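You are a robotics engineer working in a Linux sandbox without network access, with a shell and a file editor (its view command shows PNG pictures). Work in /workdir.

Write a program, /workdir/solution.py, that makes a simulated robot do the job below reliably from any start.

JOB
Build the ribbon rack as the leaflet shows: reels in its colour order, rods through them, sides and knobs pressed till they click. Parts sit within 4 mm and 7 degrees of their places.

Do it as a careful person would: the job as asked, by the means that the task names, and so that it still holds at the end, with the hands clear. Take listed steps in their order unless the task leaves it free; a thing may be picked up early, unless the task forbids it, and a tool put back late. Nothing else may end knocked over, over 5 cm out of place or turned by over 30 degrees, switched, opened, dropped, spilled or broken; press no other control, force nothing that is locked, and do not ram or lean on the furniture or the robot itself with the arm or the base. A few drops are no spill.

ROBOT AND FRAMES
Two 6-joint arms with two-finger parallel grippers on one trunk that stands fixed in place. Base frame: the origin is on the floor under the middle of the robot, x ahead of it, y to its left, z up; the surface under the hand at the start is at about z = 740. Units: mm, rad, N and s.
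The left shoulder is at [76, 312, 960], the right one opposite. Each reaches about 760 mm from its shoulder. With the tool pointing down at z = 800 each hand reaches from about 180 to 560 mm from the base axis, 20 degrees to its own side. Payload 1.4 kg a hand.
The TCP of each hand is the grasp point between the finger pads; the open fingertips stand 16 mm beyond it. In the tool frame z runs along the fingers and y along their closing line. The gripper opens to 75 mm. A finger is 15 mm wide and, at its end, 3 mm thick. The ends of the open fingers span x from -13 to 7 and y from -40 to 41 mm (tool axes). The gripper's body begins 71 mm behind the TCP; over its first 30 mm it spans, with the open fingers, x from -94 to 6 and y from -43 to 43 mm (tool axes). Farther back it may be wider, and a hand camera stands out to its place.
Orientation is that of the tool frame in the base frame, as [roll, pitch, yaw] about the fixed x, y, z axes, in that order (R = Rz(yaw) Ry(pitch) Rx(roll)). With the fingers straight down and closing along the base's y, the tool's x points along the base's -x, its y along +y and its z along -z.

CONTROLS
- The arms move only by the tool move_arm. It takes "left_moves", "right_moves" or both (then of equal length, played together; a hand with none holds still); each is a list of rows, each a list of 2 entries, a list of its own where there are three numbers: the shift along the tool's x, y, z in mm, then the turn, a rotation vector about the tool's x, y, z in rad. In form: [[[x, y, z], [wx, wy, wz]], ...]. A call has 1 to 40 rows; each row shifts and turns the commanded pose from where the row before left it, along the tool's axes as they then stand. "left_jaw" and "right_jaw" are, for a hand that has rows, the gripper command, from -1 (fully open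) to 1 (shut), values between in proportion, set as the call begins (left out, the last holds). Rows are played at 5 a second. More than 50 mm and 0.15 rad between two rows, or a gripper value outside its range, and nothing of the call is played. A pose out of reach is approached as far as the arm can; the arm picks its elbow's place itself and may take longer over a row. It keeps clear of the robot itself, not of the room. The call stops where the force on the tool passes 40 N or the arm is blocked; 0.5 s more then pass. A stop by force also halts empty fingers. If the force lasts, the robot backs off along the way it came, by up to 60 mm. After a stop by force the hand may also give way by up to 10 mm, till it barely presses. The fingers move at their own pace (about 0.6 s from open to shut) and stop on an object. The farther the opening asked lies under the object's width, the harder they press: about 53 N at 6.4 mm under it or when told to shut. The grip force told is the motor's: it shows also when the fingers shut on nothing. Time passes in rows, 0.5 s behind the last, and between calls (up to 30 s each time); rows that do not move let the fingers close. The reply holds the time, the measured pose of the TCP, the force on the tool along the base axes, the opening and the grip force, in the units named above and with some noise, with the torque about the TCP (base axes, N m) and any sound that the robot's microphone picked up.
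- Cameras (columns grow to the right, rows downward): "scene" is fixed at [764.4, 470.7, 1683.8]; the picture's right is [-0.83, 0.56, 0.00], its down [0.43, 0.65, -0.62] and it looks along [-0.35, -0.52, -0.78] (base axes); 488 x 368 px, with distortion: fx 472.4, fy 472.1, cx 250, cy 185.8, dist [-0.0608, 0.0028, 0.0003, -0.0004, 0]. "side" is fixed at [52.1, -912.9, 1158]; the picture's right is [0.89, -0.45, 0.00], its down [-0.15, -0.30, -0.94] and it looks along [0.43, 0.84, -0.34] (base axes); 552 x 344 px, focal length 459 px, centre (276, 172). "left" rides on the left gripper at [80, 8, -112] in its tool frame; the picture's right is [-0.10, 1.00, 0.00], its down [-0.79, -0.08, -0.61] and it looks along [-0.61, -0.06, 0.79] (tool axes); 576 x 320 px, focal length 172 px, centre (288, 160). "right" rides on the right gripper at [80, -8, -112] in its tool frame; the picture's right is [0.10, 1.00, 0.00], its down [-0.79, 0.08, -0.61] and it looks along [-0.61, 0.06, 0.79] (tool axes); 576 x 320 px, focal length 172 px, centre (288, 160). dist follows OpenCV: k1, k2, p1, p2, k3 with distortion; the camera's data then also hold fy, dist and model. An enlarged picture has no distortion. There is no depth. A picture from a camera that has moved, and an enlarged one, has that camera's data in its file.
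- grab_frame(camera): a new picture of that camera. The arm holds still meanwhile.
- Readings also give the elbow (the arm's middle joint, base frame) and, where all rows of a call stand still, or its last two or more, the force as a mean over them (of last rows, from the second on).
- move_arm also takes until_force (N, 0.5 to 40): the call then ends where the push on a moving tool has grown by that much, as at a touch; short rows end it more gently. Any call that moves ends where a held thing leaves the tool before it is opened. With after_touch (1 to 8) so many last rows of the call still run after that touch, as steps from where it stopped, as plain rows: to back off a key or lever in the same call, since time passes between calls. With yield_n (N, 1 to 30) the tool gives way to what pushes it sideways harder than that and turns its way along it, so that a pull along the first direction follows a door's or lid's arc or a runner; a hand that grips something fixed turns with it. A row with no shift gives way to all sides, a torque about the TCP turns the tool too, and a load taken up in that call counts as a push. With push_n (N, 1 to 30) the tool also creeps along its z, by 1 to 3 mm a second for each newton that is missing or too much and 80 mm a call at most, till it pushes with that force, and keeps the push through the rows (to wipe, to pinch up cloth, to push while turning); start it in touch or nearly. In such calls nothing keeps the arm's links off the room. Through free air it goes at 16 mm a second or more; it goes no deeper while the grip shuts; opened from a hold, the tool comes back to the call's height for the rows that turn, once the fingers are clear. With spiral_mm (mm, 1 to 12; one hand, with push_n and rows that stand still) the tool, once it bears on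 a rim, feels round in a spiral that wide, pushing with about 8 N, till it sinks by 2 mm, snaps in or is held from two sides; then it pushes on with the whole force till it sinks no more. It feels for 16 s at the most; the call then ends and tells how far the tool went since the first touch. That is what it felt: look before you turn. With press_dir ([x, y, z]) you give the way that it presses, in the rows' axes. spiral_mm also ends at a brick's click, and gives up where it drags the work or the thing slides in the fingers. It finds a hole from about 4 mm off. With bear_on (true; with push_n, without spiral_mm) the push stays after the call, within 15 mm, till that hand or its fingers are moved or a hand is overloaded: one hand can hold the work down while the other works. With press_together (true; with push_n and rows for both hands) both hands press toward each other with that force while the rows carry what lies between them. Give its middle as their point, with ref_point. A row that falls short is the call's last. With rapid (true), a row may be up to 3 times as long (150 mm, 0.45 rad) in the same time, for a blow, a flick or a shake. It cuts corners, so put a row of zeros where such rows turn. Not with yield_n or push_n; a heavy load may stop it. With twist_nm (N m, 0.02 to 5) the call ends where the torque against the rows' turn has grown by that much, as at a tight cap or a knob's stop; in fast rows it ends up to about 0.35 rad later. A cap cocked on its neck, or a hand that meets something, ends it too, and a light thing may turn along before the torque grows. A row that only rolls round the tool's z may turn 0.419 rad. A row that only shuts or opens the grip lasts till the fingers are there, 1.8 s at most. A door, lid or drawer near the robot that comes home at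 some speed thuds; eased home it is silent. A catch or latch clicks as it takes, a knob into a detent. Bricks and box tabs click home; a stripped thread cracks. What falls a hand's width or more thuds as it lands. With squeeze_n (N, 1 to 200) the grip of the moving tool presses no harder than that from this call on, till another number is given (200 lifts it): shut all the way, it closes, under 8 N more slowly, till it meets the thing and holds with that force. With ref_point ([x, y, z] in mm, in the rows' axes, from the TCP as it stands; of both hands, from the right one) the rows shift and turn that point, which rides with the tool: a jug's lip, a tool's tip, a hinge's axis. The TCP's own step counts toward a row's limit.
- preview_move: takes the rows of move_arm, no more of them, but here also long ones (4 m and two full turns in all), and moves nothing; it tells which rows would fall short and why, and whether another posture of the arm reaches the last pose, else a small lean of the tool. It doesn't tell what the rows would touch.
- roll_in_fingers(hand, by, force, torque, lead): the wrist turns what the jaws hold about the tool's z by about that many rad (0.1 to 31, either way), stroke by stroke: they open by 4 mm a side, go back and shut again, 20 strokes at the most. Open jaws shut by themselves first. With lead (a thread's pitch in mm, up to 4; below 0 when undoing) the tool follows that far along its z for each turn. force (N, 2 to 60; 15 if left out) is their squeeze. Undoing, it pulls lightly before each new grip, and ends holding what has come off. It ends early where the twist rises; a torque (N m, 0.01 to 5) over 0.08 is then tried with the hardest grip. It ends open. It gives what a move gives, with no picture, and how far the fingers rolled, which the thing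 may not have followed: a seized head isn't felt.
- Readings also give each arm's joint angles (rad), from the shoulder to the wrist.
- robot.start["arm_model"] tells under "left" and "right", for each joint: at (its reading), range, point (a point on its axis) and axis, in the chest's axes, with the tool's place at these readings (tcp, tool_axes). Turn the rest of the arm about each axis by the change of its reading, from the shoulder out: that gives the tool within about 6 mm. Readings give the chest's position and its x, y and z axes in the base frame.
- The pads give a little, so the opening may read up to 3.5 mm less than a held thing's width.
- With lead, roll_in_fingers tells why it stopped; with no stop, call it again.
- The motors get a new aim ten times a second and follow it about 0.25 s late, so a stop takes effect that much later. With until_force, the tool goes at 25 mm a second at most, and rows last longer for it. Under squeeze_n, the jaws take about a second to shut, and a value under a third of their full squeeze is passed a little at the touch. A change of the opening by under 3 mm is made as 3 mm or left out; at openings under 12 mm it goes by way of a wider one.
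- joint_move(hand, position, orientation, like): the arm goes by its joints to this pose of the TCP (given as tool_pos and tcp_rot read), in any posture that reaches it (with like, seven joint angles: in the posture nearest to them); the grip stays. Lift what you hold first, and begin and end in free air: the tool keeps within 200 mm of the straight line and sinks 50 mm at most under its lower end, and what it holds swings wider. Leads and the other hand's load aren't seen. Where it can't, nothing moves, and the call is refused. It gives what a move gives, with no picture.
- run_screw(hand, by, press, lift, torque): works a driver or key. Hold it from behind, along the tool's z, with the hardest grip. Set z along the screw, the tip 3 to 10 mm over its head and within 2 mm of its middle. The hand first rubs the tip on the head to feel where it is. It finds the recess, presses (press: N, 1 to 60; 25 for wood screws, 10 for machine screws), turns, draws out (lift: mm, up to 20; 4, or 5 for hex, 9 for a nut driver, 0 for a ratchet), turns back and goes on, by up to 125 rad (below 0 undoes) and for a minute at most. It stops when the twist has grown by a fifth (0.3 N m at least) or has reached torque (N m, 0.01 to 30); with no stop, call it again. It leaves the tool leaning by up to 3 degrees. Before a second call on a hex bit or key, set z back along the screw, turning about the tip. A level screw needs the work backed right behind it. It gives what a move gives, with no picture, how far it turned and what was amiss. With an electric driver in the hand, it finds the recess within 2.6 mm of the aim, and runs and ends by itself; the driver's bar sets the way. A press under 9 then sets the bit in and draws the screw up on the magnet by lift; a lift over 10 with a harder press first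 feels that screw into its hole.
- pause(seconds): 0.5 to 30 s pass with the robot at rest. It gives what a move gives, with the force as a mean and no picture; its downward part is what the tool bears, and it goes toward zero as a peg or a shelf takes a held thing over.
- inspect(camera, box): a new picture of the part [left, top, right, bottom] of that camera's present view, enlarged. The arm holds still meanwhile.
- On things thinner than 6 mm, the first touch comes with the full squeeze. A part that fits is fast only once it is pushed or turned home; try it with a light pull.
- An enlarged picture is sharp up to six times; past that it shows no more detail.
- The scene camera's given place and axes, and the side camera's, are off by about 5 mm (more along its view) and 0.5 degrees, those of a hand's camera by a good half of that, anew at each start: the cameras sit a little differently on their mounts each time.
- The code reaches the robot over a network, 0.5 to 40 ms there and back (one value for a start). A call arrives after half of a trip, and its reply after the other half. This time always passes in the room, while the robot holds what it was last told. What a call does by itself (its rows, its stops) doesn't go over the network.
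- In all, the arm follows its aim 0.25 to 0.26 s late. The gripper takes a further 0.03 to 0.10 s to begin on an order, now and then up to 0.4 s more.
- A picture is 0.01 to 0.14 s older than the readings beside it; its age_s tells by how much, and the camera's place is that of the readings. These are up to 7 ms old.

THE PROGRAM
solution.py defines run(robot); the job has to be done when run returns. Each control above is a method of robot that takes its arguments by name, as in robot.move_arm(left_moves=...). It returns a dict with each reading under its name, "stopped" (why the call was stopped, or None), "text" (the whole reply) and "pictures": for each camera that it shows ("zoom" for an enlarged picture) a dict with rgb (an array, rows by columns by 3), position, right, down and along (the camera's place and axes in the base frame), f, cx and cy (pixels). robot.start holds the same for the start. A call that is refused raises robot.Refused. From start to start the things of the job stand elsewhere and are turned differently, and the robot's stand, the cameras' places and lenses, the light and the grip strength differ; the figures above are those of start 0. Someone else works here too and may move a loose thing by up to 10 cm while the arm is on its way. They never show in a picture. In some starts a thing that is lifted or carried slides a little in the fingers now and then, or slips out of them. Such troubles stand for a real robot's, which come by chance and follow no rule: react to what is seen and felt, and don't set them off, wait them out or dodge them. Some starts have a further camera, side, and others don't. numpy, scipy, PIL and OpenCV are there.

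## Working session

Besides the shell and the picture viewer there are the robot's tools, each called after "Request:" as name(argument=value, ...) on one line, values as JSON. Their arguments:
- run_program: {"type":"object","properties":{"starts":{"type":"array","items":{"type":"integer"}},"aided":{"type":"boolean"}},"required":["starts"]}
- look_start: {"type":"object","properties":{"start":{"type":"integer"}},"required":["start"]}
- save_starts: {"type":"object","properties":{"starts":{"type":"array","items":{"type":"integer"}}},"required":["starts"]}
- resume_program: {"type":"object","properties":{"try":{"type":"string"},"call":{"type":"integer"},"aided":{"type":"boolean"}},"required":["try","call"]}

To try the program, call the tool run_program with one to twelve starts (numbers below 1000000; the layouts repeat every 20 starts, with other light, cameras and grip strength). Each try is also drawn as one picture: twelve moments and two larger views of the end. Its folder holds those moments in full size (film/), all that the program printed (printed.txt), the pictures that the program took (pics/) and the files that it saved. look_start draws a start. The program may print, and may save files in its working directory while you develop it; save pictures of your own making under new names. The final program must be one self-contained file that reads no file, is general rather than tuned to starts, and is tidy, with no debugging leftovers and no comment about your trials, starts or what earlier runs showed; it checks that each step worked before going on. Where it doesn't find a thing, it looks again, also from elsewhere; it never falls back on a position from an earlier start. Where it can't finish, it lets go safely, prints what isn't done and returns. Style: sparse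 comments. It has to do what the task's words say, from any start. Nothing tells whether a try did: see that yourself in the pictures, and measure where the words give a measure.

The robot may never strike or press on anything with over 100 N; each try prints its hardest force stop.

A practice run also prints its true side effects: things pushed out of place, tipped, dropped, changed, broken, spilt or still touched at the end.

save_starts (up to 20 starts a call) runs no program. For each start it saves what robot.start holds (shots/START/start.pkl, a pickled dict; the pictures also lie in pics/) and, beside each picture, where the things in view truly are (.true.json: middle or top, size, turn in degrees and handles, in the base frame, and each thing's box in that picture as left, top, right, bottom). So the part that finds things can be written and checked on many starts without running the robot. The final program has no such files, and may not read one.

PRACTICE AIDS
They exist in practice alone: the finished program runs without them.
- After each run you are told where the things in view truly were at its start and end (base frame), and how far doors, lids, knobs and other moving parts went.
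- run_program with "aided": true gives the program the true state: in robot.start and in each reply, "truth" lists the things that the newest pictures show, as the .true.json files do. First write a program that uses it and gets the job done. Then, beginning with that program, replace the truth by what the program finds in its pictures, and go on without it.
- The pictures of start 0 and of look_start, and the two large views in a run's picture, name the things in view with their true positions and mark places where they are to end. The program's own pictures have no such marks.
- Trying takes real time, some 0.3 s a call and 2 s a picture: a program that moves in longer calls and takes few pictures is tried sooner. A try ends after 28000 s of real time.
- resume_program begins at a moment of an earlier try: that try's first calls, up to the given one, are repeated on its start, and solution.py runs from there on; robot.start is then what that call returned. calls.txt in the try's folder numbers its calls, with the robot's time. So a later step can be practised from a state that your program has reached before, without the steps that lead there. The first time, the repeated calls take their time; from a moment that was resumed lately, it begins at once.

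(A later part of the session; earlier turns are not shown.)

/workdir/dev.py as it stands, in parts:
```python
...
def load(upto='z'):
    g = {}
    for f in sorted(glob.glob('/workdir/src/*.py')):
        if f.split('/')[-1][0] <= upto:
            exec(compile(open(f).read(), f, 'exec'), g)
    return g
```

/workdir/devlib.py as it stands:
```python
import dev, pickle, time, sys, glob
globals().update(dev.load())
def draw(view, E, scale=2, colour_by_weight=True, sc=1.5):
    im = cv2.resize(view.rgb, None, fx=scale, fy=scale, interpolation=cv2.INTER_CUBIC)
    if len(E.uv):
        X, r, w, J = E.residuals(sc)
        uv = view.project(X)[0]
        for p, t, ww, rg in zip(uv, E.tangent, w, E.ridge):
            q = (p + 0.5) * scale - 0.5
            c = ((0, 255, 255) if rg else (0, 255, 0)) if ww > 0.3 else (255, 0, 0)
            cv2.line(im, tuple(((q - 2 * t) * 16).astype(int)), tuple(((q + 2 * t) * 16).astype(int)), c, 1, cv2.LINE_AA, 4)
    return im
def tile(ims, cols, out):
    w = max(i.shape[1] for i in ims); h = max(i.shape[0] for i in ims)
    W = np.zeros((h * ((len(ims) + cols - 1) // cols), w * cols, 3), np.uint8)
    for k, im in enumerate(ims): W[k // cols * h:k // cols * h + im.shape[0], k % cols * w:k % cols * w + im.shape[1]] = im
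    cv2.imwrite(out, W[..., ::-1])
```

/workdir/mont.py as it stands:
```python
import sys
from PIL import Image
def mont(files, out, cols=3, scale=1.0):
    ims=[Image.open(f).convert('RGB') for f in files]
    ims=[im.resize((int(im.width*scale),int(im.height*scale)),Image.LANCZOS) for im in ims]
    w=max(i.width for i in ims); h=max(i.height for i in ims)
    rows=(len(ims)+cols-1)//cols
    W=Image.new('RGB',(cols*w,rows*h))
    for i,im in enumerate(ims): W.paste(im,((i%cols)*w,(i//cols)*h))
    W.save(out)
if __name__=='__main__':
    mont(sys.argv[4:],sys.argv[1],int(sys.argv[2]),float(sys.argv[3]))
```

```bash
cd /workdir && cat src/a_math.py src/b_shapes.py src/c_kit.py src/c_kit2.py
```

```text
import itertools

import cv2
import numpy as np
from scipy.spatial import ConvexHull
from scipy.spatial.transform import Rotation

EX, EY, EZ = np.eye(3)


def rot(v):
    return cv2.Rodrigues(np.asarray(v, float))[0]


def rotvec(R):
    return Rotation.from_matrix(R).as_rotvec()


def unit(v):
    v = np.asarray(v, float)
    return v / (np.linalg.norm(v, axis=-1, keepdims=True) + 1e-12)


def norm(v):
    return float(np.linalg.norm(v))


def pose(p=(0, 0, 0), R=None):
    T = np.eye(4)
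    T[:3, 3] = p
    if R is not None:
        T[:3, :3] = R
    return T


def inv(T):
    return pose(-T[:3, :3].T @ T[:3, 3], T[:3, :3].T)


def apply(T, X):
    return np.asarray(X, float) @ T[:3, :3].T + T[:3, 3]


def nudged(T, d):
    """T shifted by d[:3] and turned about its own origin by d[3:], both in the outer frame."""
    d = np.asarray(d, float)
    return pose(T[:3, 3] + d[:3], rot(d[3:]) @ T[:3, :3] if len(d) > 3 else T[:3, :3])


def gap(A, B):
    """The nudge that takes A to B."""
    return np.r_[B[:3, 3] - A[:3, 3], rotvec(B[:3, :3] @ A[:3, :3].T)]


def swing(a, b):
    """The least rotation that takes direction a to direction b."""
    c = np.cross(unit(a), unit(b))
    return rot(unit(c) * np.arctan2(norm(c), unit(a) @ unit(b)))
class Solid:
    """A convex piece: a box, a cylinder along one axis, or the hull of some points."""

    def __init__(self, lo, hi, colour, axis=None, points=None, edges=True):
        self.lo, self.hi = np.array(lo, float), np.array(hi, float)
        self.mid, self.half = (self.lo + self.hi) / 2, (self.hi - self.lo) / 2
        self.colour, self.axis, self.edges = np.array(colour, float), axis, edges
        self.reach = norm(self.half)
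        corners = np.array(list(itertools.product((-1, 1), repeat=3))) * self.half + self.mid
        if axis is not None:
            ring = self._ring(np.arange(24) * np.pi / 12)
            tip = np.eye(3)[axis]
            self.normals = np.vstack([tip, -tip, ring])
            self.offsets = self.normals @ self.mid + np.linalg.norm(self.normals * self.half, axis=1)
            self.points = np.vstack([self.mid + (ring[::2] + s * tip) * self.half for s in (-1, 1)])
            return
        self.points = corners if points is None else np.array(points, float)
        planes = np.unique(ConvexHull(self.points).equations.round(6), axis=0)
        self.normals, self.offsets = planes[:, :3], -planes[:, 3]
        on = np.abs(self.points @ self.normals.T - self.offsets) < 1e-3
        self.lines = [(self.points[i], self.points[j]) for i, j in itertools.combinations(range(len(on)), 2)
                      if (on[i] & on[j]).sum() >= 2]

    def _ring(self, a):
        ring = np.zeros((len(a), 3))
        ring[:, (self.axis + 1) % 3], ring[:, (self.axis + 2) % 3] = np.cos(a), np.sin(a)
        return ring

    def outline(self, eye, step):
        """Points and tangents along the edges, with a cylinder's limbs as seen from eye."""
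        out, lines = [], []
        if self.axis is None:
            lines = self.lines
        else:
            tip, r = np.eye(3)[self.axis], self.half[(self.axis + 1) % 3]
            n = max(12, int(2 * np.pi * r / step))
            a = (np.arange(n) + 0.5) * 2 * np.pi / n
            for s in (-1, 1):
                out.append((self.mid + (self._ring(a) + s * tip) * self.half, self._ring(a + np.pi / 2)))
            e = eye - self.mid
            u, v = e[(self.axis + 1) % 3], e[(self.axis + 2) % 3]
            if np.hypot(u, v) > r:
                limbs = self._ring(np.arctan2(v, u) + np.array([-1, 1]) * np.arccos(r / np.hypot(u, v)))
                lines = [(self.mid + (w - tip) * self.half, self.mid + (w + tip) * self.half) for w in limbs]
        for a, b in lines:
            length = norm(b - a)
            if length > 0.6 * step:
                n = max(1, int(length / step))
                out.append((a + np.outer((np.arange(n) + 0.5) / n, b - a), np.tile((b - a) / length, (n, 1))))
        if not out:
            return np.zeros((0, 3)), np.zeros((0, 3))
        return np.vstack([o[0] for o in out]), np.vstack([o[1] for o in out])

    def distance(self, X):
        return (X @ self.normals.T - self.offsets).max(-1)


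def box(x, y, z, colour, **kw):
    return Solid(*zip(sorted(x), sorted(y), sorted(z)), colour, **kw)


def cylinder(axis, span, radius, colour, at=(0, 0, 0), **kw):
    lo, hi = np.array(at, float) - radius, np.array(at, float) + radius
    lo[axis], hi[axis] = sorted(span)
    return Solid(lo, hi, colour, axis=axis, **kw)


def hull(points, colour, **kw):
    return Solid(np.min(points, 0), np.max(points, 0), colour, points=points, **kw)


class Body:
    def __init__(self, name, solids, T, kind=None):
        self.name, self.solids, self.T, self.kind = name, solids, T, kind or name

    @property
    def at(self):
        return self.T[:3, 3]

    def distance(self, X):
        X = apply(inv(self.T), X)
        return np.min([s.distance(X) for s in self.solids], axis=0)
# The kit's drawing. Its frame lies on the mat, under the middle of the rack; the label faces -x.
MAT, TABLE, BLOCK = (122, 140, 162), (196, 165, 108), (186, 158, 112)
WALNUT, OAK, WHITE, BORE = (112, 76, 52), (200, 146, 84), (215, 212, 205), (95, 92, 88)
SHADOW, PLASTIC = (45, 30, 20), (38, 38, 38)
RIBBON = dict(red=(200, 45, 45), orange=(235, 130, 40), yellow=(230, 200, 50), green=(65, 155, 70),
              teal=(45, 170, 165), blue=(50, 95, 195), purple=(125, 70, 180), pink=(230, 130, 180))
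MAT_X, MAT_Y, GRID = (-115, 185), (-430, 430), 20
DECK, ROW, PITCH, SIDE_Y, AXLE, SIDE_TOP = 18.0, 45.0, 26.45, 61.1, 45.2, 89.6
CRADLES = dict(red=(115, -165), blue=(115, -235), purple=(-45, -165), green=(-45, -235),
               teal=(115, 165), yellow=(115, 235), orange=(-45, 165), pink=(-45, 235))
STORE_X = 35


def mat_solids():
    s = [box(MAT_X, MAT_Y, (-10, 0), MAT), box((-3000, 3000), (-3000, 3000), (-40, -10), TABLE, edges=False)]
    for x, y in CRADLES.values():
        s += [box((x + k * 16.7, x + k * 24.7), (y - 10.7, y + 10.7), (0, 7.1), BLOCK) for k in (-1, 1)]
    for g in (-1, 1):
        s.append(box((131, 159), (g * 36, g * 44), (0, 7.7), BLOCK))
        for k in (-1, 1):
            s.append(box((STORE_X + k * 9, STORE_X + k * 14), (g * 190, g * 210), (0, 3.7), BLOCK))
            s.append(box((STORE_X - 35, STORE_X + 35), (g * 375 + k * 6.6, g * 375 + k * 11.6), (0, 11.7), BLOCK))
            s += [box((x - 4, x + 4), (g * 305 + k * 5.7, g * 305 + k * 10.5), (0, 18.8), BLOCK) for x in (-15, 85)]
    return s


def base_solids():
    s = [box((-91.7, 84.7), (-84.7, 84.7), (0, DECK - 0.1), WALNUT),
         box((-89, -73.7), (-40, 40), (DECK - 1, DECK + 0.2), (235, 232, 220))]
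    for g in (-1, 1):
        x = g * ROW
        s.append(box((-40.6, 40.6), (g * 54.8, g * 67.4), (DECK - 1, DECK + 0.05), SHADOW))
        s += [box((x + k * 19.8, x + k * 24.9), (-54.3, 54.3), (DECK, DECK + 7.9), WALNUT) for k in (-1, 1)]
        s += [box((x - 19.8, x + 19.8), (k * PITCH - 1.5, k * PITCH + 1.5), (DECK, DECK + 7.9), WALNUT) for k in range(-2, 3)]
    return s


def reel_solids(colour):
    return [cylinder(1, (-10.7, -9.5), 27, WHITE), cylinder(1, (9.5, 10.7), 27, WHITE),
            cylinder(1, (-9.5, 9.5), 26.6, colour), cylinder(1, (-10.75, 10.75), 23, colour),
            cylinder(1, (-10.8, 10.8), 10.5, WHITE), cylinder(1, (-10.85, 10.85), 7.8, BORE)]


def side_solids():
    """Origin at the middle of the shoulder that comes to lie on the deck."""
    top = SIDE_TOP - DECK
    holes = [cylinder(1, (-5.9, 5.9), 5.7, (90, 60, 32), at=(g * ROW, 0, AXLE - DECK)) for g in (-1, 1)]
    return [box((-71.7, 71.7), (-5.85, 5.85), (0, top - 0.2), OAK), box((-40, 40), (-5.85, 5.85), (-12.3, 0), OAK),
            cylinder(2, (top - 0.2, top + 10.4), 4, OAK)] + holes


def rod_solids():
    """Origin under the head; the tip points along -y."""
    return [cylinder(1, (0.8, 14.6), 10.9, OAK), cylinder(1, (-144, 0.8), 4.95, OAK), cylinder(1, (-148, -144), 3, OAK, edges=False)]


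def knob_solids():
    """The hole opens toward +y."""
    return [cylinder(1, (-8.2, 9.9), 10.9, WALNUT), cylinder(1, (9, 9.95), 5, SHADOW)]


def rail_solids():
    holes = [cylinder(2, (-5.8, 5.8), 4.65, SHADOW, at=(0, g * SIDE_Y, 0)) for g in (-1, 1)]
    return [box((-10.75, 10.75), (-75.7, 75.7), (-5.75, 5.75), WALNUT)] + holes


def kit_bodies():
    """Every part where the kit stores it."""
    bodies = [Body("mat", mat_solids(), pose()), Body("base", base_solids(), pose()),
              Body("rail", rail_solids(), pose((145, 0, 14)))]
    bodies += [Body(c, reel_solids(RIBBON[c]), pose((x, y, 27)), "reel") for c, (x, y) in CRADLES.items()]
    for word, g in (("left", 1), ("right", -1)):
        bodies += [Body(word + " side", side_solids(), pose((STORE_X, g * 375, 12.5)), "side"),
                   Body(word + " rod", rod_solids(), pose((STORE_X - 66, g * 305, 19), rot(EZ * np.pi / 2)), "rod"),
                   Body(word + " knob", knob_solids(), pose((STORE_X, g * 200, 10.8)), "knob")]
    return {b.name: b for b in bodies}
def finger_solids(sign):
    """One finger in the tool's axes, its pad at y = 0."""
    def piece(*levels, **kw):
        return hull([(x, sign * y, z) for z, back, outer in levels for x in (back, 6.5) for y in (0, outer)], PLASTIC, **kw)
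    fin = [(x, sign * y, z) for x, z, outer in ((-50, -30, 8), (-50, -57, 20), (-94, -45, 12), (-94, -57, 14)) for y in (0, outer)]
    return [piece((16, -5, 2.2), (-12, -30, 7.3)), piece((-12, -30, 7.3), (-30, -52, 14), (-52, -52, 23.5)),
            piece((-52, -52, 23.5), (-76, -48, 23.5), edges=False), hull(fin, PLASTIC, edges=False)]


def palm_solids():
    return [box((-94, 7), (-43, 43), (-92, -64), PLASTIC, edges=False),
            cylinder(2, (-200, -92), 30, PLASTIC, at=(-44, 0, 0), edges=False)]
```

```bash
cd /workdir && cat src/d_vision.py src/d_vision2.py src/e_chain.py
```

```text
class Eye:
    """A camera pose (x right, y down, z along) that several pictures may share."""

    def __init__(self, T):
        self.T = T


class View:
    def __init__(self, picture, eye):
        self.eye, self.f = eye, float(picture["f"])
        self.centre = np.array([picture["cx"], picture["cy"]], float) - 0.5
        rgb = np.ascontiguousarray(picture["rgb"][..., :3])
        if picture.get("dist") is not None:
            K = np.array([[self.f, 0, self.centre[0]], [0, picture.get("fy", self.f), self.centre[1]], [0, 0, 1]])
            flat = K.copy()
            flat[1, 1] = self.f
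            rgb = cv2.undistort(rgb, K, np.array(picture["dist"], float), None, flat)
        self.rgb = rgb
        self.size = np.array(rgb.shape[1::-1])
        self.tone = cv2.GaussianBlur(tone(rgb), (0, 0), 0.7)

    def project(self, X):
        C = apply(inv(self.eye.T), X)
        return self.centre + self.f * C[..., :2] / np.maximum(C[..., 2:], 1.0), C[..., 2]

    def rays(self, uv):
        d = (np.asarray(uv, float) - self.centre) / self.f
        return np.concatenate([d, np.ones(d.shape[:-1] + (1,))], -1) @ self.eye.T[:3, :3].T

    def inside(self, uv, margin=0):
        return ((uv >= margin) & (uv <= self.size - 1 - margin)).all(-1)


def tone(rgb):
    return np.log(np.asarray(rgb, np.float32) + 25)


def camera_pose(picture):
    R = np.column_stack([picture[k] for k in ("right", "down", "along")])
    return pose(picture["position"], Rotation.from_matrix(R).as_matrix())


def cast(bodies, origin, rays):
    """First hit of each ray: its depth, the solid's running number and its shaded colour."""
    depth, which = np.full(len(rays), np.inf), np.full(len(rays), -1)
    colour = np.zeros((len(rays), 3))
    length = np.linalg.norm(rays, axis=1)
    k = -1
    for body in bodies:
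        R = body.T[:3, :3]
        o, d = (origin - body.at) @ R, rays @ R
        mids = np.array([s.mid for s in body.solids]) - o
        reach = np.array([s.reach for s in body.solids])
        slack = (mids ** 2).sum(1) - reach ** 2
        near = (mids @ d.T >= np.sqrt(np.maximum(slack, 0))[:, None] * length) | (slack < 0)[:, None]
        for s, mask in zip(body.solids, near):
            k += 1
            i = np.flatnonzero(mask)
            if not len(i):
                continue
            slope = d[i] @ s.normals.T + 1e-12
            t = (s.offsets - s.normals @ o) / slope
            entering = np.where(slope < 0, t, -np.inf)
            face = entering.argmax(1)
            enter = entering[np.arange(len(i)), face]
            hit = (enter < np.where(slope > 0, t, np.inf).min(1)) & (enter > 0) & (enter < depth[i])
            i, up = i[hit], s.normals[face[hit]] @ R[2]
            depth[i], which[i] = enter[hit], k
            colour[i] = s.colour * (0.68 + 0.32 * up[:, None])
    return depth, which, colour


class Edges:
    """Visible points of the model's edges in one view, with the change of colour expected across each."""

    def __init__(self, view, bodies, wanted, spacing=7.0, grid=True):
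        self.view, self.bodies = view, bodies
        eye = view.eye.T[:3, 3]
        parts, k = [], -1
        for b, body in enumerate(bodies):
            local = apply(inv(body.T), eye)
            for s in body.solids:
                k += 1
                if body not in wanted or not s.edges:
                    continue
                uv, z = view.project(apply(body.T, s.mid))
                if z < -s.reach or (z > 2 * s.reach and not view.inside(uv, -2.5 * view.f * s.reach / z)):
                    continue
                P, D = s.outline(local, max(1.0, spacing * max(norm(local - s.mid), 80) / view.f))
                parts.append((P, D, np.full(len(P), b), np.full(len(P), k), np.zeros(len(P), bool)))
            if body.name == "mat" and body in wanted and grid:
                P, D = grid_marks()
                first = k + 1 - len(body.solids)
                parts.append((P, D, np.full(len(P), b), np.full(len(P), first), np.ones(len(P), bool)))
        parts.append((np.zeros((0, 3)), np.zeros((0, 3)), np.zeros(0, int), np.zeros(0, int), np.zeros(0, bool)))
        self.P, self.D, self.body, self.solid, self.ridge = (np.concatenate(c) for c in zip(*parts))
        X, D = self.world()
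        self.uv, z = view.project(X)
        t = view.project(X + 0.1 * D)[0] - self.uv
        self.tangent = unit(t)
        self.normal = self.tangent[:, ::-1] * [1, -1]
        self.z = z
        across = np.abs((unit(X - eye) * np.cross(D, EZ)).sum(1))
        fine = view.f / np.maximum(z, 1) * np.sqrt(np.maximum(1 - across ** 2, 0)) > 0.75
        self.keep((z > 20) & view.inside(self.uv, 4) & (np.linalg.norm(t, axis=1) * z > 0.025 * view.f) & (fine | ~self.ridge))
        wide = np.where(self.ridge, 3.0, 1.1)[:, None] * self.normal
        n = len(self.uv)
        depth, which, colour = cast(bodies, eye, view.rays(np.vstack([self.uv - wide, self.uv + wide])))
        own = (which.reshape(2, n) == self.solid)
        clear = depth.reshape(2, n).min(0) > self.z - 2.0 - 6 * self.z / view.f
        change = tone(colour[n:]) - tone(colour[:n])
        self.change = np.where(self.ridge[:, None], 0.1, change)
        sharp = own.any(0) & clear & (np.linalg.norm(change, axis=1) > 0.22) & (which.reshape(2, n) >= 0).all(0)
        self.keep(np.where(self.ridge, own.all(0), sharp))

    def keep(self, mask):
        for name, value in list(vars(self).items()):
            if isinstance(value, np.ndarray):
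                setattr(self, name, value[mask])

    def world(self):
        T = np.array([b.T for b in self.bodies])[self.body]
        return np.einsum("nij,nj->ni", T[:, :3, :3], self.P) + T[:, :3, 3], np.einsum("nij,nj->ni", T[:, :3, :3], self.D)

    def search(self, reach):
        """How well the picture answers at each whole offset along the normals, and the best three spots."""
        n = len(self.uv)
        self.answer = np.zeros((n, 2 * reach + 3))
        self.spots, self.strength = np.zeros((n, 3)), np.zeros((n, 3))
        if not n:
            return
        offsets = np.arange(-reach - 3, reach + 4)
        line = self.uv[:, None] + offsets[:, None] * self.normal[:, None]
        profile = np.zeros((n, len(offsets), 3))
        for along in (-2.0, -0.7, 0.7, 2.0):
            at = (line + along * self.tangent[:, None]).astype(np.float32)
            profile += cv2.remap(self.view.tone, at[..., 0], at[..., 1], cv2.INTER_LINEAR, borderMode=cv2.BORDER_REPLICATE) / 4
        step = profile[:, 3:-1] - profile[:, 1:-3]
        crest = np.minimum(profile[:, 2:-2] - profile[:, :-4], profile[:, 2:-2] - profile[:, 4:]).mean(2)
        bend = (profile[:, 2:-2] - (profile[:, :-4] + profile[:, 4:]) / 2).mean(2)
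        size = np.linalg.norm(self.change, axis=1)[:, None]
        fit = np.einsum("nkc,nc->nk", step, self.change) / size
        alike = np.clip((fit / (np.linalg.norm(step, axis=2) + 1e-6) - 0.45) / 0.35, 0, 1)
        ridge = self.ridge[:, None]
        raw = np.where(ridge, bend, fit)
        self.answer = np.where(ridge, np.clip(crest / 0.035, 0, 1) * (crest < 0.3),
                               np.clip(fit / (0.1 + 0.22 * size), 0, 1) * alike)
        a, b, c = raw[:, :-2], raw[:, 1:-1], raw[:, 2:]
        peak = np.where((b > a) & (b >= c) & (self.answer[:, 1:-1] > 0.3), self.answer[:, 1:-1] + 0.3 * np.tanh(b), 0)
        best = np.argsort(-peak, axis=1)[:, :3]
        fine = np.arange(-reach, reach + 1) + 0.5 * (a - c) / np.minimum(a - 2 * b + c, -1e-9) * (peak > 0)
        self.spots = np.take_along_axis(fine, best, 1)
        self.strength = np.minimum(np.take_along_axis(peak, best, 1), 1)

    def residuals(self, scale):
        """Distance to the likeliest spot, its weight, and its slope with respect to a shift of the point."""
        X = self.world()[0]
        uv, z = self.view.project(X)
        miss = self.spots - ((uv - self.uv) * self.normal).sum(1)[:, None]
        weight = self.strength / (1 + (miss / scale) ** 2) ** 2
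        pick = weight.argmax(1)[:, None]
        flat = (uv - self.view.centre) / self.view.f
        slope = np.column_stack([self.normal, -(self.normal * flat).sum(1)]) * (self.view.f / z)[:, None]
        return X, np.take_along_axis(miss, pick, 1)[:, 0], np.take_along_axis(weight, pick, 1)[:, 0], slope @ self.view.eye.T[:3, :3].T


def grid_marks():
    xs, ys = (np.arange(lo + GRID, hi, GRID) for lo, hi in (MAT_X, MAT_Y))
    a = [(x, y + k * GRID, 0) for x in xs for y in ys[:-1] for k in (0.3, 0.7)]
    b = [(x + k * GRID, y, 0) for x in xs[:-1] for y in ys for k in (0.3, 0.7)]
    return np.array(a + b), np.array([EY] * len(a) + [EX] * len(b))
def spread(shift, turn, about=(0, 0, 0)):
    """Information matrix of a nudge that is known to `shift` mm and `turn` rad at the offset `about`."""
    A = np.eye(6)
    A[:3, 3:] = np.cross(about, np.eye(3))
    return A.T @ np.diag(1 / np.r_[np.broadcast_to(shift, 3), np.broadcast_to(turn, 3)] ** 2) @ A


def fit(views, bodies, wanted, free, stages, riding=()):
    """Move the eyes and bodies in `free` (thing -> information matrix) till the edges lie on the pictures' edges.

    Bodies in `riding` (body -> eye) are carried along with that eye. Returns the edges and the covariances.
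    """
    things, riding = list(free), dict(riding)
    slot = {t: slice(6 * i, 6 * i + 6) for i, t in enumerate(things)}
    moved = np.zeros(6 * len(things))
    prior = np.zeros((len(moved), len(moved)))
    for t in things:
        prior[slot[t], slot[t]] = free[t]
    for reach, scales in stages:
        sets = [Edges(v, bodies, wanted) for v in views]
        for E in sets:
            E.search(reach)
        for scale in np.repeat(scales, 2):
            H, g = prior.copy(), -prior @ moved
            for E in sets:
                X, miss, weight, slope = E.residuals(scale)
                A = np.zeros((len(X), len(moved)))

                def pull(thing, rows, sign):
                    if thing in slot:
                        A[rows, slot[thing]] += sign * np.hstack([slope[rows], np.cross(X[rows] - thing.T[:3, 3], slope[rows])])

                pull(E.view.eye, slice(None), -1)
                for b in np.unique(E.body):
                    pull(bodies[b], E.body == b, 1)
                    pull(riding.get(bodies[b]), E.body == b, 1)
                weight = weight / (1.5 * scale) ** 2
                H, g = H + (A.T * weight) @ A, g + (A.T * weight) @ miss
            step = np.linalg.solve(H, g)
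            moved += step
            for t in sorted(things, key=lambda t: isinstance(t, Eye)):
                before, t.T = t.T, nudged(t.T, step[slot[t]])
                for body, eye in riding.items():
                    if eye is t:
                        body.T = t.T @ inv(before) @ body.T
    C = np.linalg.inv(H)
    return sets, {t: C[slot[t], slot[t]] for t in things}


def agreement(sets, bodies=None, scale=1.5):
    """The share of expected edge points that the pictures confirm, and their number."""
    hits = total = 0
    for E in sets:
        rows = np.ones(len(E.uv), bool) if bodies is None else np.isin(E.body, [i for i, b in enumerate(E.bodies) if b in bodies])
        if rows.any():
            hits, total = hits + (E.residuals(scale)[2][rows] > 0.3).sum(), total + rows.sum()
    return hits / max(total, 1), int(total)


def scan(E, moves, blur=1.6, most=500):
    """Score of each rigid move (4 x 4, in the kit's frame) of the edge points."""
    rows = np.flatnonzero(~E.ridge)
    if not len(rows):
        return np.zeros(len(moves))
    rows = rows[np.linspace(0, len(rows) - 1, min(most, len(rows))).astype(int)]
    soft = cv2.GaussianBlur(E.view.tone, (0, 0), blur)
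    slopes = np.stack(np.gradient(soft, axis=(1, 0)), -1).reshape(-1, 6) * 2.5 * blur
    size = np.linalg.norm(E.change[rows], axis=1)
    expect = (unit(E.change[rows])[:, :, None] * E.normal[rows][:, None]).reshape(-1, 6).astype(np.float32)
    X = np.c_[E.world()[0][rows], np.ones(len(rows))]
    scores = []
    for chunk in np.array_split(inv(E.view.eye.T) @ moves, len(moves) // 400 + 1):
        C = X @ chunk[:, :3].transpose(0, 2, 1)
        uv = np.rint(E.view.centre + E.view.f * C[..., :2] / np.maximum(C[..., 2:], 1)).astype(int)
        seen = E.view.inside(uv)
        got = slopes[(uv[..., 1] * E.view.size[0] + uv[..., 0]) * seen]
        along = (got * expect).sum(-1)
        alike = np.clip(along / (np.linalg.norm(got, axis=-1) + 0.03), 0, 1)
        scores.append((np.clip(along / (0.1 + 0.3 * size), 0, 1) * alike ** 2 * seen).mean(1))
    return np.concatenate(scores)


def turns_about(point, vectors):
    moves = np.tile(np.eye(4), (len(vectors), 1, 1))
    moves[:, :3, :3] = Rotation.from_rotvec(vectors).as_matrix()
    moves[:, :3, 3] = point - moves[:, :3, :3] @ point
    return moves


def lattice(*axes):
    return np.stack(np.meshgrid(*axes, indexing="ij"), -1).reshape(-1, len(axes))


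def peaks(scores, places, apart, count):
    chosen = []
    for i in np.argsort(-scores)[:2000]:
        if all(norm(places[i] - places[j]) > apart for j in chosen):
            chosen.append(i)
            if len(chosen) == count:
                break
    return chosen


WIDE = ((12, (7, 5, 3.5)), (6, (2.5, 1.7)), (4, (1.3, 1.0)))
NARROW = WIDE[1:]
class Chain:
    """An arm's kinematics in the base frame."""

    def __init__(self, model, chest):
        self.used = [i for i, a in enumerate(model["axis"]) if norm(a) > 0.5]
        self.at, self.range = (np.array(model[k], float)[self.used] for k in ("at", "range"))
        self.axis = unit(np.array(model["axis"], float)[self.used] @ chest[:3, :3].T)
        self.point = apply(chest, np.array(model["point"], float)[self.used])
        R = Rotation.from_matrix(np.array(model["tool_axes"], float).T).as_matrix()
        self.tool = chest @ pose(model["tcp"], R)

    def forward(self, q):
        """The tool's pose, its Jacobian and the joints' places."""
        R, p = np.eye(3), np.zeros(3)
        axes, points = np.zeros((6, 3)), np.zeros((6, 3))
        for i in range(6):
            axes[i], points[i] = R @ self.axis[i], R @ self.point[i] + p
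            R = R @ rot(self.axis[i] * (q[i] - self.at[i]))
            p = points[i] - R @ self.point[i]
        T = pose(p, R) @ self.tool
        return T, np.vstack([np.cross(axes, T[:3, 3] - points).T, axes.T]), points

    def inverse(self, T, q):
        """Joint angles for T, from the posture q on; None if it is out of reach."""
        scale = np.array([1, 1, 1, 250, 250, 250.0])
        for _ in range(30):
            now, J, _ = self.forward(q)
            e, J = gap(now, T) * scale, J * scale[:, None]
            if norm(e) < 0.3:
                return q
            step = np.linalg.solve(J.T @ J + (20 + norm(e)) * np.eye(6), J.T @ e)
            moved = np.clip(q + step * min(1, 0.6 / np.abs(step).max()), self.range[:, 0], self.range[:, 1])
            if np.abs(moved - q).max() < 2e-4:
                break
            q = moved
        return None
```

```bash
cd /workdir && cat x1.py x2.py t4.py t7.py t9.py; ls runs; ls runs/006_start0 | head -30
```

```text
import pickle
DOWN = np.diag([-1., 1, -1])
def rp(r, h): return pose(r[h + "_tool_pos"], Rotation.from_euler("xyz", r[h + "_tcp_rot"]).as_matrix())
def run(robot):
    log = []
    b = np.array([x for x in robot.start["truth"] if x["name"] == "rack base"][0]["centre"])
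    K = pose((b[0] + 4, b[1], 750))
    cmd = {h: rp(robot.start, h) for h in ("left", "right")}
    def strip(r): return {k: v for k, v in r.items() if k not in ("truth",)}
    def go(h, T, tag, pic=True, n=None, **kw):
        d = gap(cmd[h], T); n = n or int(max(norm(d[:3]) / 30, norm(d[3:]) / 0.1)) + 1
        rows = []; A = cmd[h]
        for i in range(1, n + 1):
            Bp = nudged(cmd[h], d * i / n); D = inv(A) @ Bp; A = Bp
            rows.append([D[:3, 3].tolist(), rotvec(D[:3, :3]).tolist()])
        r = robot.move_arm(**{h + "_moves": rows}, **kw); cmd[h] = T
        g = robot.grab_frame(camera=h) if pic else None
        log.append((tag, h, T, strip(r), g and strip(g)))
        return r
    def P(p, yaw=0, tx=0, ty=0): return K @ pose(p, rot(EX * np.radians(tx)) @ rot(EY * np.radians(ty)) @ rot(EZ * np.radians(yaw)) @ DOWN)
    h = "right"
    for a in [((-40, -250, 180),), ((-40, -200, 120),), ((0, -100, 120),), ((0, -100, 120), 60), ((0, -100, 120), 90), ((0, 0, 120), 90), ((45, 0, 120), 90, 0, -20), ((45, 0, 120), 90, 20, -20),
              ((100, -165, 120), 90), ((100, -165, 120), 0, 0, -20), ((35, -305, 140), -45), ((35, -305, 140), -90), ((35, -200, 140), 0), ((0, 0, 140), 0), ((-45, 0, 90), 90)]:
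        r = go(h, P(*a), "big")
    print(r["text"]); print(log[-1][4]["text"]); print(r.keys(), log[-1][4].keys())
    for d in [(0, 0, 0), (0, .5, 0), (0, .5, 0), (0, 1, 0), (0, 2, 0), (0, 2, 0), (0, -1, 0), (0, -1, 0), (0, -2, 0), (0, -2, 0), (0, -2, 0), (1, 0, 0), (2, 0, 0), (2, 0, 0), (-2, 0, 0), (-2, 0, 0), (-2, 0, 0), (0, 0, 2), (0, 0, 2), (0, 0, 2), (0, 0, -2), (0, 0, -2), (0, 0, -2)]:
        go(h, nudged(cmd[h], d), "small")
    go(h, P((-60, -300, 200)), "big")
    h = "left"
    for a in [((-60, 330, 180),), ((-45, 235, 120),), ((-45, 235, 120), -90), ((100, 200, 120), -90, -20), ((0, 100, 120), -90, -25), ((0, 20, 120), -90, -35), ((0, 100, 140), 0, 0, -20), ((35, 375, 160), 0), ((35, 305, 160), 0, 0, -25)]:
        go(h, P(*a), "big")
    pickle.dump((strip(robot.start), K, log), open("x1.pkl", "wb"))
import pickle
DOWN = np.diag([-1., 1, -1])
def rp(r, h): return pose(r[h + "_tool_pos"], Rotation.from_euler("xyz", r[h + "_tcp_rot"]).as_matrix())
def run(robot):
    log = []; zs = []
    b = np.array([x for x in robot.start["truth"] if x["name"] == "rack base"][0]["centre"])
    K = pose((b[0] + 4, b[1], 750))
    cmd = {h: rp(robot.start, h) for h in ("left", "right")}
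    def strip(r): return {k: v for k, v in r.items() if k not in ("truth",)}
    def go(h, T, tag, pic=True, n=None, **kw):
        d = gap(cmd[h], T); n = n or int(max(norm(d[:3]) / 30, norm(d[3:]) / 0.1)) + 1
        rows = []; A = cmd[h]
        for i in range(1, n + 1):
            Bp = nudged(cmd[h], d * i / n); D = inv(A) @ Bp; A = Bp
            rows.append([D[:3, 3].tolist(), rotvec(D[:3, :3]).tolist()])
        r = robot.move_arm(**{h + "_moves": rows}, **kw); cmd[h] = T
        g = robot.grab_frame(camera=h) if pic else None
        log.append((tag, h, T, strip(r), g and strip(g)))
        return r
    def P(p, yaw=0, tx=0, ty=0): return K @ pose(p, rot(EX * np.radians(tx)) @ rot(EY * np.radians(ty)) @ rot(EZ * np.radians(yaw)) @ DOWN)
    def zoom(cam, X, rad):
        p = robot.start["pictures"][cam]; v = View(p, Eye(camera_pose(p))); uv, z = v.project(X); s = rad * v.f / z
        a = v.size[0] / v.size[1]
        bx = np.clip([uv[0] - s * a, uv[1] - s, uv[0] + s * a, uv[1] + s], 0, np.r_[v.size, v.size])
        return robot.inspect(camera=cam, box=[int(x) for x in bx])["pictures"]["zoom"]
    h = "right"
    refs = [(c, zoom(c, apply(K, X), 120)) for c in ("scene", "side") for X in ((0, 0, 0), (35, -250, 0), (35, 250, 0))]
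    for yaw, jaw in ((0, -1), (-28, -1), (62, -1), (100, -1), (62, 1), (-28, 0), (-100, 0)):
        r = go(h, P((-20, -200, 130), yaw), "big", right_jaw=jaw)
        T = rp(r, h)
        zs.append((len(log) - 1, [(c, zoom(c, apply(T, (-20, 0, -60)), 105)) for c in ("scene", "side")]))
    rng = np.random.default_rng(1)
    for i in range(22):
        go(h, P((rng.uniform(-50, 40), rng.uniform(-300, 0), rng.uniform(100, 150)), rng.uniform(-20, 90), rng.uniform(-10, 20), rng.uniform(-25, -5)), "big", right_jaw=-1)
    go(h, P((-20, -110, 100), 90), "big", right_jaw=1)
    go(h, P((-20, -110, 45), 90), "big")
    r = go(h, P((-20, -110, -15), 90), "touch", n=12, until_force=5)
    print(r["stopped"], r["text"].split("\n")[8:])
    for d in ((0, 0, 0), (0, 0, -5), (0, 0, -5), (0, 0, -5), (0, 0, 5), (0, 0, 5), (0, 0, 5), (0, 0, 5), (0, 0, 5), (0, 0, 10), (0, 0, 60)):
        r = go(h, nudged(cmd[h], d), "press", n=4)
        print(d, r["stopped"], r["right_tool_pos"], r["right_wrist_force"], r["right_moment"])
    pickle.dump((strip(robot.start), K, log), open("x1.pkl", "wb"))
    pickle.dump((refs, zs), open("zs.pkl", "wb"))
from devlib import *
np.set_printoptions(suppress=True, linewidth=200, precision=2)
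def rp(r, h): return pose(r[h + "_tool_pos"], Rotation.from_euler("xyz", r[h + "_tcp_rot"]).as_matrix())
bodies = kit_bodies(); B = list(bodies.values())
run = sys.argv[1]
start, K, log = pickle.load(open(f'runs/{run}/x1.pkl', 'rb'))
ims = []; out = []
for tag, h, T, r, g in log:
    t0 = time.time()
    p = g['pictures'][h]
    eye = Eye(inv(K) @ camera_pose(p)); v = View(p, eye); T0 = eye.T.copy()
    tool = inv(K) @ rp(r, h)
    E = Edges(v, B, B, grid=False)
    W = lattice(np.arange(-.14, .141, .014), np.arange(-.14, .141, .014), np.arange(-.1, .101, .025)) @ T0[:3, :3].T
    M = turns_about(T0[:3, 3], W); sc = scan(E, M)
    best = None
    for i in peaks(sc, W, .04, 2):
        eye.T = inv(M[i]) @ T0
        sets, C = fit([v], B, B, {eye: spread(15, .1)}, WIDE)
        a = agreement(sets)
        if best is None or a[0] > best[0][0]: best = (a, eye.T, sets, C[eye])
    a, eye.T, sets, C = best
    true = eye.T @ inv(T0) @ tool
    c = inv(K) @ T
    d1, d2 = gap(c, tool), gap(tool, true)
    print(tag[0], h[0], c[:3, 3].round(1), 'read-cmd', d1[:3].round(1), np.degrees(d1[3:]).round(1), 'true-read', d2[:3].round(1), np.degrees(d2[3:]).round(1), round(a[0], 2), np.sqrt(np.diag(C))[:3].max().round(1))
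    out.append((tag, h, c, tool, true, r, inv(tool) @ T0, C))
    if tag == 'big': ims.append(draw(v, sets[0], 1))
tile(ims[:15:2] + ims[16::2][:4], 3, 'v/a.png')
pickle.dump((start, K, out), open(f'runs/{run}/poses.pkl', 'wb'))
from devlib import *
from scipy.optimize import least_squares
np.set_printoptions(suppress=True, linewidth=220, precision=1, floatmode='fixed')
for run,hand,skip in (('006_start0','right',()),('005_start1','right',()),('005_start8','right',()),('005_start1','left',(4,5)),('005_start8','left',(3,))):
  start, K, out = pickle.load(open(f'runs/{run}/poses.pkl', 'rb'))
  ch = Chain(start['arm_model'][hand], pose((0,0,960)))
  rows=[o for o in out if o[1]==hand and o[0]=='big']; rows=[o for i,o in enumerate(rows) if i not in skip]
  D=[]; prev=ch.at; side=np.zeros(6)
  for tag, h, c, tool, true, r, mount, C in rows:
    q = ch.inverse(K@tool, np.array(r[h + '_joint angles'])[ch.used])
    T,J,pts = ch.forward(q); R=T[:3,:3]
    coms=[(pts[1]+pts[2])/2,(pts[2]+pts[3])/2,pts[3],T[:3,3]-130*R[:,2]-44*R[:,0]]; m=[1.4,1.0,.5,1.0]; frm=[1,2,3,5]
    g=np.array([sum(-9.81e-3*mm*np.cross(J[3:,i],cc-pts[i])[2] for cc,mm,ff in zip(coms,m,frm) if ff>=i) for i in range(6)])
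    side=np.clip(side+(q-prev)/.004,-1,1); prev=q
    D.append((q,g,side.copy(),K@true,T))
  names=dict(joint=[.08]*6,mount=[3,3,3,.006,.006,.006],shift=[30]*3,tilt=[.01]*3,play=[.004]*6,flex=[.004,.004,.004,.02,.02,.02],gain=[.01]*6,sin=[.005]*12)
  for use in (('joint','mount'),('joint','mount','shift'),('joint','mount','shift','play'),('joint','mount','shift','play','flex'),('joint','mount','shift','play','tilt'),('joint','mount','shift','play','gain'),('joint','mount','shift','play','flex','gain','sin')):
    sig=np.concatenate([names[k] for k in use])
    def un(x):
        P={k:np.zeros(len(v)) for k,v in names.items()}; o=0
        for k in use: n=len(names[k]); P[k]=x[o:o+n]*sig[o:o+n]; o+=n
        return P
    def res(x):
        P=un(x); e=[]
        for q,g,side,true,T in D:
            Tm=ch.forward(q+P['joint']+P['play']*side+P['flex']*g+P['gain']*(q-D[0][0])+P['sin'][:6]*np.sin(2*q)+P['sin'][6:]*np.cos(2*q))[0]@nudged(np.eye(4),P['mount'])
            Tm=pose(ch.point[0]+P['shift'],rot(P['tilt']))@pose(-ch.point[0])@Tm
            e.append(gap(Tm,true)*[1,1,1,200,200,200])
        return np.r_[np.ravel(e)/.3,x]
    s=least_squares(res,np.zeros(len(sig)),max_nfev=6); e=s.fun[:6*len(D)].reshape(-1,6)*.3
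    print(run,hand[0],use[2:],'res',np.sqrt((e**2).mean(0)))
    if use[-1]=='flex': keep={k:(v*(1000 if k not in('shift','mount') else 1)) for k,v in un(s.x).items() if k in use}
  print('   ',keep)
from devlib import *
np.set_printoptions(suppress=True, linewidth=220, precision=1, floatmode='fixed')
def rp(r, h): return pose(r[h + "_tool_pos"], Rotation.from_euler("xyz", r[h + "_tcp_rot"]).as_matrix())
ims=[]
for s in range(0,20,2):
  st=pickle.load(open(f'shots/{s}/start.pkl','rb'))
  for h in ('left','right'):
    p=st['pictures'][h]; T=rp(st,h); mount=inv(T)@camera_pose(p)
    w=st[h+'_opening']
    solids=[]
    for g in (-1,1):
        for so in finger_solids(g): solids.append(hull(so.points+[0,g*w/2,0],PLASTIC,edges=so.edges))
    hand=Body('hand',solids+palm_solids(),pose())
    bg=Body('bg',[box((-5000,5000),(-5000,5000),(300,400),(160,150,140),edges=False)],pose())
    eye=Eye(mount.copy()); v=View(p,eye)
    sets,C=fit([v],[hand,bg],[hand],{eye:spread(3,.006)},WIDE)
    d=gap(mount,eye.T)
    print(s,h[0],mount[:3,3],d[:3],np.degrees(d[3:]),'%.2f'%agreement(sets)[0],np.sqrt(np.diag(C[eye]))[:3])
    ims.append(draw(v,sets[0],3)[380:760,400:1300])
tile(ims[:6],2,'v/a.png')
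002_start12
003_start10
003_start14
003_start17
003_start19
003_start27
003_start44
004_start0
004_start12
004_start6
005_start1
005_start8
006_start0
calls.txt
film
film.png
pics
poses.pkl
printed.txt
solution.py
x1.pkl
zs.pkl
```

View /workdir/start0/pics/000_scene.png

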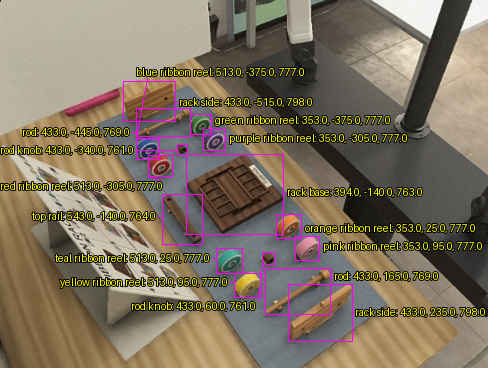

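View /workdir/start0/pics/000_side.png

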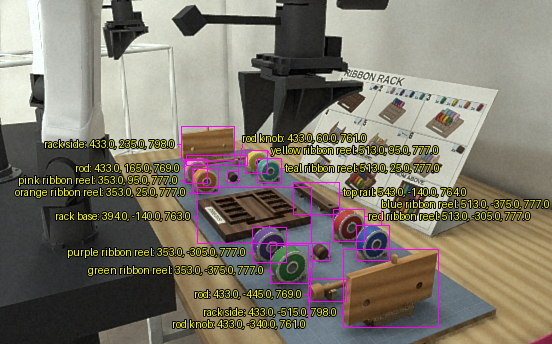

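View /workdir/start0/pics/000_left.png

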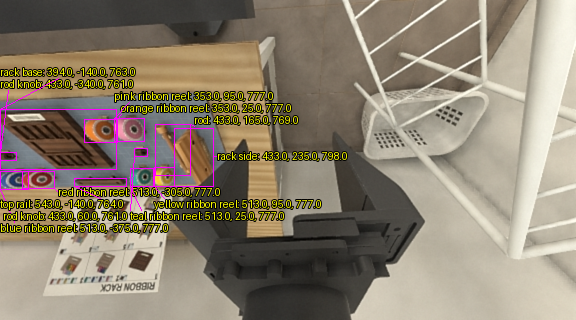

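```bash
cd /workdir && ls v pics | head -80; cat runs/006_start0/printed.txt | head -60; head -20 runs/006_start0/calls.txt
```

```text
pics:

v:
a.png
b.png
g0scene.png
g0side.png
g12scene.png
g12side.png
g6scene.png
g6side.png
scenes0.png
scenes1.png
stopped in row 12 (right hand): the force on the tool changed by as much as was asked; the commanded pose now lies on the row's line, as far along as the tool got ['left_elbow: [94.1, 326.1, 1223.0]', 'right_tool_pos: [415.6, -239.0, 770.5]', 'right_tcp_rot: [2.822, -0.119, 2.892]', 'right_wrist_force: [-0.4, -0.5, 1.5]', 'right_moment: [-0.29, -0.59, -0.19]', 'right_opening: 0.0', 'right_grip_force: 35.0', 'right_joint angles: [-0.012, 0.777, 0.0, 1.682, 0.721, 1.232, 0.25]', 'right_elbow: [264.9, -302.9, 1148.1]', "right joints allow a turn about the tool's z of: [1.745, -2.443]", 'chest position: [-0.2, -0.1, 960.2]', 'chest axes: [[1.0, 0.0, 0.0001], [0.0, 1.0, 0.0], [-0.0001, 0.0, 1.0]]', "stopped in row 12 (right hand): the force on the tool changed by as much as was asked; the commanded pose now lies on the row's line, as far along as the tool got"]
(0, 0, 0) None [415.6, -239.1, 770.6] [1.3, 1.0, 0.0] [-0.14, -0.27, -0.07]
(0, 0, -5) None [415.9, -238.6, 770.4] [1.7, 0.4, 2.4] [-0.09, -0.04, 0.0]
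(0, 0, -5) None [416.0, -238.1, 769.8] [0.6, -1.7, 4.0] [-0.17, -0.18, -0.05]
(0, 0, -5) None [416.1, -237.8, 769.5] [-0.3, -1.9, 6.0] [-0.29, -0.34, -0.05]
(0, 0, 5) None [416.2, -237.9, 769.7] [1.6, -1.1, 3.7] [-0.29, -0.37, -0.06]
(0, 0, 5) None [416.1, -238.1, 770.0] [0.1, -0.9, 2.6] [-0.21, -0.3, -0.06]
(0, 0, 5) None [415.9, -239.1, 770.2] [-0.4, 0.5, 1.3] [-0.09, -0.24, -0.07]
(0, 0, 5) None [415.5, -239.6, 770.6] [0.1, 0.4, -0.3] [-0.02, -0.18, -0.03]
(0, 0, 5) None [415.4, -240.3, 771.4] [2.0, 1.3, -1.2] [0.01, -0.14, -0.07]
(0, 0, 10) None [408.7, -241.6, 773.5] [1.5, 1.6, -4.2] [0.02, -0.12, -0.08]
(0, 0, 60) None [415.2, -261.2, 829.4] [-0.5, 1.5, -4.0] [-0.02, -0.15, -0.11]
1 0.1 s inspect
2 0.1 s inspect
3 0.1 s inspect
4 0.1 s inspect
5 0.1 s inspect
6 0.2 s inspect
7 2.2 s move_arm
8 2.2 s grab_frame
9 2.2 s inspect
10 2.3 s inspect
11 3.8 s move_arm
12 3.8 s grab_frame
13 3.9 s inspect
14 3.9 s inspect
15 7.6 s move_arm
16 7.6 s grab_frame
17 7.7 s inspect
18 7.7 s inspect
19 9.6 s move_arm
20 9.6 s grab_frame
```

```bash
cd /workdir && python3 -c "
import pickle,numpy as np
st=pickle.load(open('shots/0/start.pkl','rb'))
print(st.keys()); print(st['text']); print(st['arm_model']['left']); print({k:(v if k!='rgb' else v.shape) for k,v in st['pictures']['scene'].items()})
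print([ (s, list(pickle.load(open(f'shots/{s}/start.pkl','rb'))['pictures'].keys())) for s in range(20)])
"
```

```text
dict_keys(['stopped', 'text', 't', 'left_tool_pos', 'left_tcp_rot', 'left_wrist_force', 'left_moment', 'left_opening', 'left_grip_force', 'left_joint angles', 'left_elbow', 'right_tool_pos', 'right_tcp_rot', 'right_wrist_force', 'right_moment', 'right_opening', 'right_grip_force', 'right_joint angles', 'right_elbow', 'chest position', 'chest axes', 'pictures', 'arm_model'])
t: 0.0
left_tool_pos: [246.4, 479.3, 1023.0]
left_tcp_rot: [3.133, -0.007, -3.131]
left_wrist_force: [0.3, 0.7, 0.1]
left_moment: [0.06, -0.02, 0.0]
left_opening: 75.1
left_grip_force: 0.0
left_joint angles: [-0.656, 0.089, 0.0, 1.562, 1.491, 1.583, -0.646]
left_elbow: [94.1, 326.1, 1223.0]
right_tool_pos: [277.9, -443.1, 1012.4]
right_tcp_rot: [-3.139, -0.011, 3.128]
right_wrist_force: [-0.8, -0.2, -0.7]
right_moment: [0.02, 0.01, -0.02]
right_opening: 75.1
right_grip_force: 0.1
right_joint angles: [-0.497, 0.115, 0.0, 1.578, 1.457, 1.578, -0.483]
right_elbow: [104.0, -324.1, 1222.0]
chest position: [-0.1, -0.1, 960.2]
chest axes: [[1.0, -0.0002, 0.0], [0.0002, 1.0, 0.0], [0.0, 0.0, 1.0]]
{'at': [-0.65624, 0.08849, 0.0, 1.56259, 1.49069, 1.58249, -0.64542], 'range': [[-2.58309, 3.01942], [-1.53589, 2.05949], [0.0, 0.0], [0.03491, 3.05433], [-1.53589, 1.53589], [0.03491, 3.10669], [-2.05949, 2.05949]], 'point': [[60.0, 300.0, -40.9], [75.9, 312.2, 0.0], [75.9, 312.2, 0.0], [94.3, 326.4, 263.0], [291.6, 478.3, 303.1], [322.9, 502.5, 229.1], [291.4, 478.7, 193.8]], 'axis': [[0.0, 0.0, -1.0], [-0.6101, 0.7923, 0.0], [0.0, 0.0, 0.0], [-0.6101, 0.7923, 0.0], [-0.6101, 0.7923, 0.0], [0.7923, 0.6101, -0.0003], [0.0073, -0.009, 0.9999]], 'slides': [False, False, False, False, False, False,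 False], 'tcp': [246.4, 479.4, 63.1], 'tool_axes': [[-0.9999, -0.0109, 0.0072], [-0.0108, 0.9999, 0.0091], [-0.0073, 0.009, -0.9999]]}
{'position': array([ 764.4,  470.7, 1683.8]), 'right': array([-0.8309,  0.5564,  0.    ]), 'down': array([ 0.435 ,  0.6496, -0.6235]), 'along': array([-0.347 , -0.5181, -0.7818]), 'f': 472.4, 'cx': 250.0, 'cy': 185.8, 'fy': 472.1, 'dist': array([-0.0608,  0.0028,  0.0003, -0.0004,  0.    ]), 'model': 'radial', 'age_s': 0.081, 'rgb': (368, 488, 3)}
[(0, ['scene', 'right', 'left', 'side']), (1, ['scene', 'right', 'left', 'side']), (2, ['scene', 'right', 'left', 'side']), (3, ['scene', 'right', 'left', 'side']), (4, ['scene', 'right', 'left', 'side']), (5, ['scene', 'right', 'left', 'side']), (6, ['scene', 'right', 'left', 'side']), (7, ['scene', 'right', 'left', 'side']), (8, ['scene', 'right', 'left', 'side']), (9, ['scene', 'right', 'left', 'side']), (10, ['scene', 'right', 'left', 'side']), (11, ['scene', 'right', 'left', 'side']), (12, ['scene', 'right', 'left', 'side']), (13, ['scene', 'right', 'left', 'side']), (14, ['scene', 'right', 'left', 'side']), (15, ['scene', 'right', 'left', 'side']), (16, ['scene', 'right', 'left', 'side']), (17, ['scene', 'right', 'left', 'side']), (18, ['scene', 'right', 'left', 'side']), (19, ['scene', 'right', 'left', 'side'])]
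```

```bash
cd /workdir && ls runs/002_start12/pics runs/003_start10/pics runs/004_start0/pics | head -80
```

```text
runs/002_start12/pics:
000_left.json
000_left.png
000_right.json
000_right.png
000_scene.json
000_scene.png
000_side.json
000_side.png
001_zoom.json
001_zoom.png
002_zoom.json
002_zoom.png
003_zoom.json
003_zoom.png
004_zoom.json
004_zoom.png
005_zoom.json
005_zoom.png
006_zoom.json
006_zoom.png
007_zoom.json
007_zoom.png
008_zoom.json
008_zoom.png
009_zoom.json
009_zoom.png

runs/003_start10/pics:
000_left.json
000_left.png
000_right.json
000_right.png
000_scene.json
000_scene.png
000_side.json
000_side.png
001_zoom.json
001_zoom.png
002_zoom.json
002_zoom.png

runs/004_start0/pics:
000_left.json
000_left.png
000_right.json
000_right.png
000_scene.json
000_scene.png
000_side.json
000_side.png
002_zoom.json
002_zoom.png
003_zoom.json
003_zoom.png
004_zoom.json
004_zoom.png
005_zoom.json
005_zoom.png
006_zoom.json
006_zoom.png
007_zoom.json
007_zoom.png
008_zoom.json
008_zoom.png
009_zoom.json
009_zoom.png
010_zoom.json
010_zoom.png
011_zoom.json
011_zoom.png
012_zoom.json
012_zoom.png
013_zoom.json
013_zoom.png
014_zoom.json
014_zoom.png
015_zoom.json
015_zoom.png
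016_zoom.json
```

```bash
cd /workdir && python3 mont.py v/a.png 3 1 runs/002_start12/pics/00[1-9]_zoom.png
```

```text
(no output)
```

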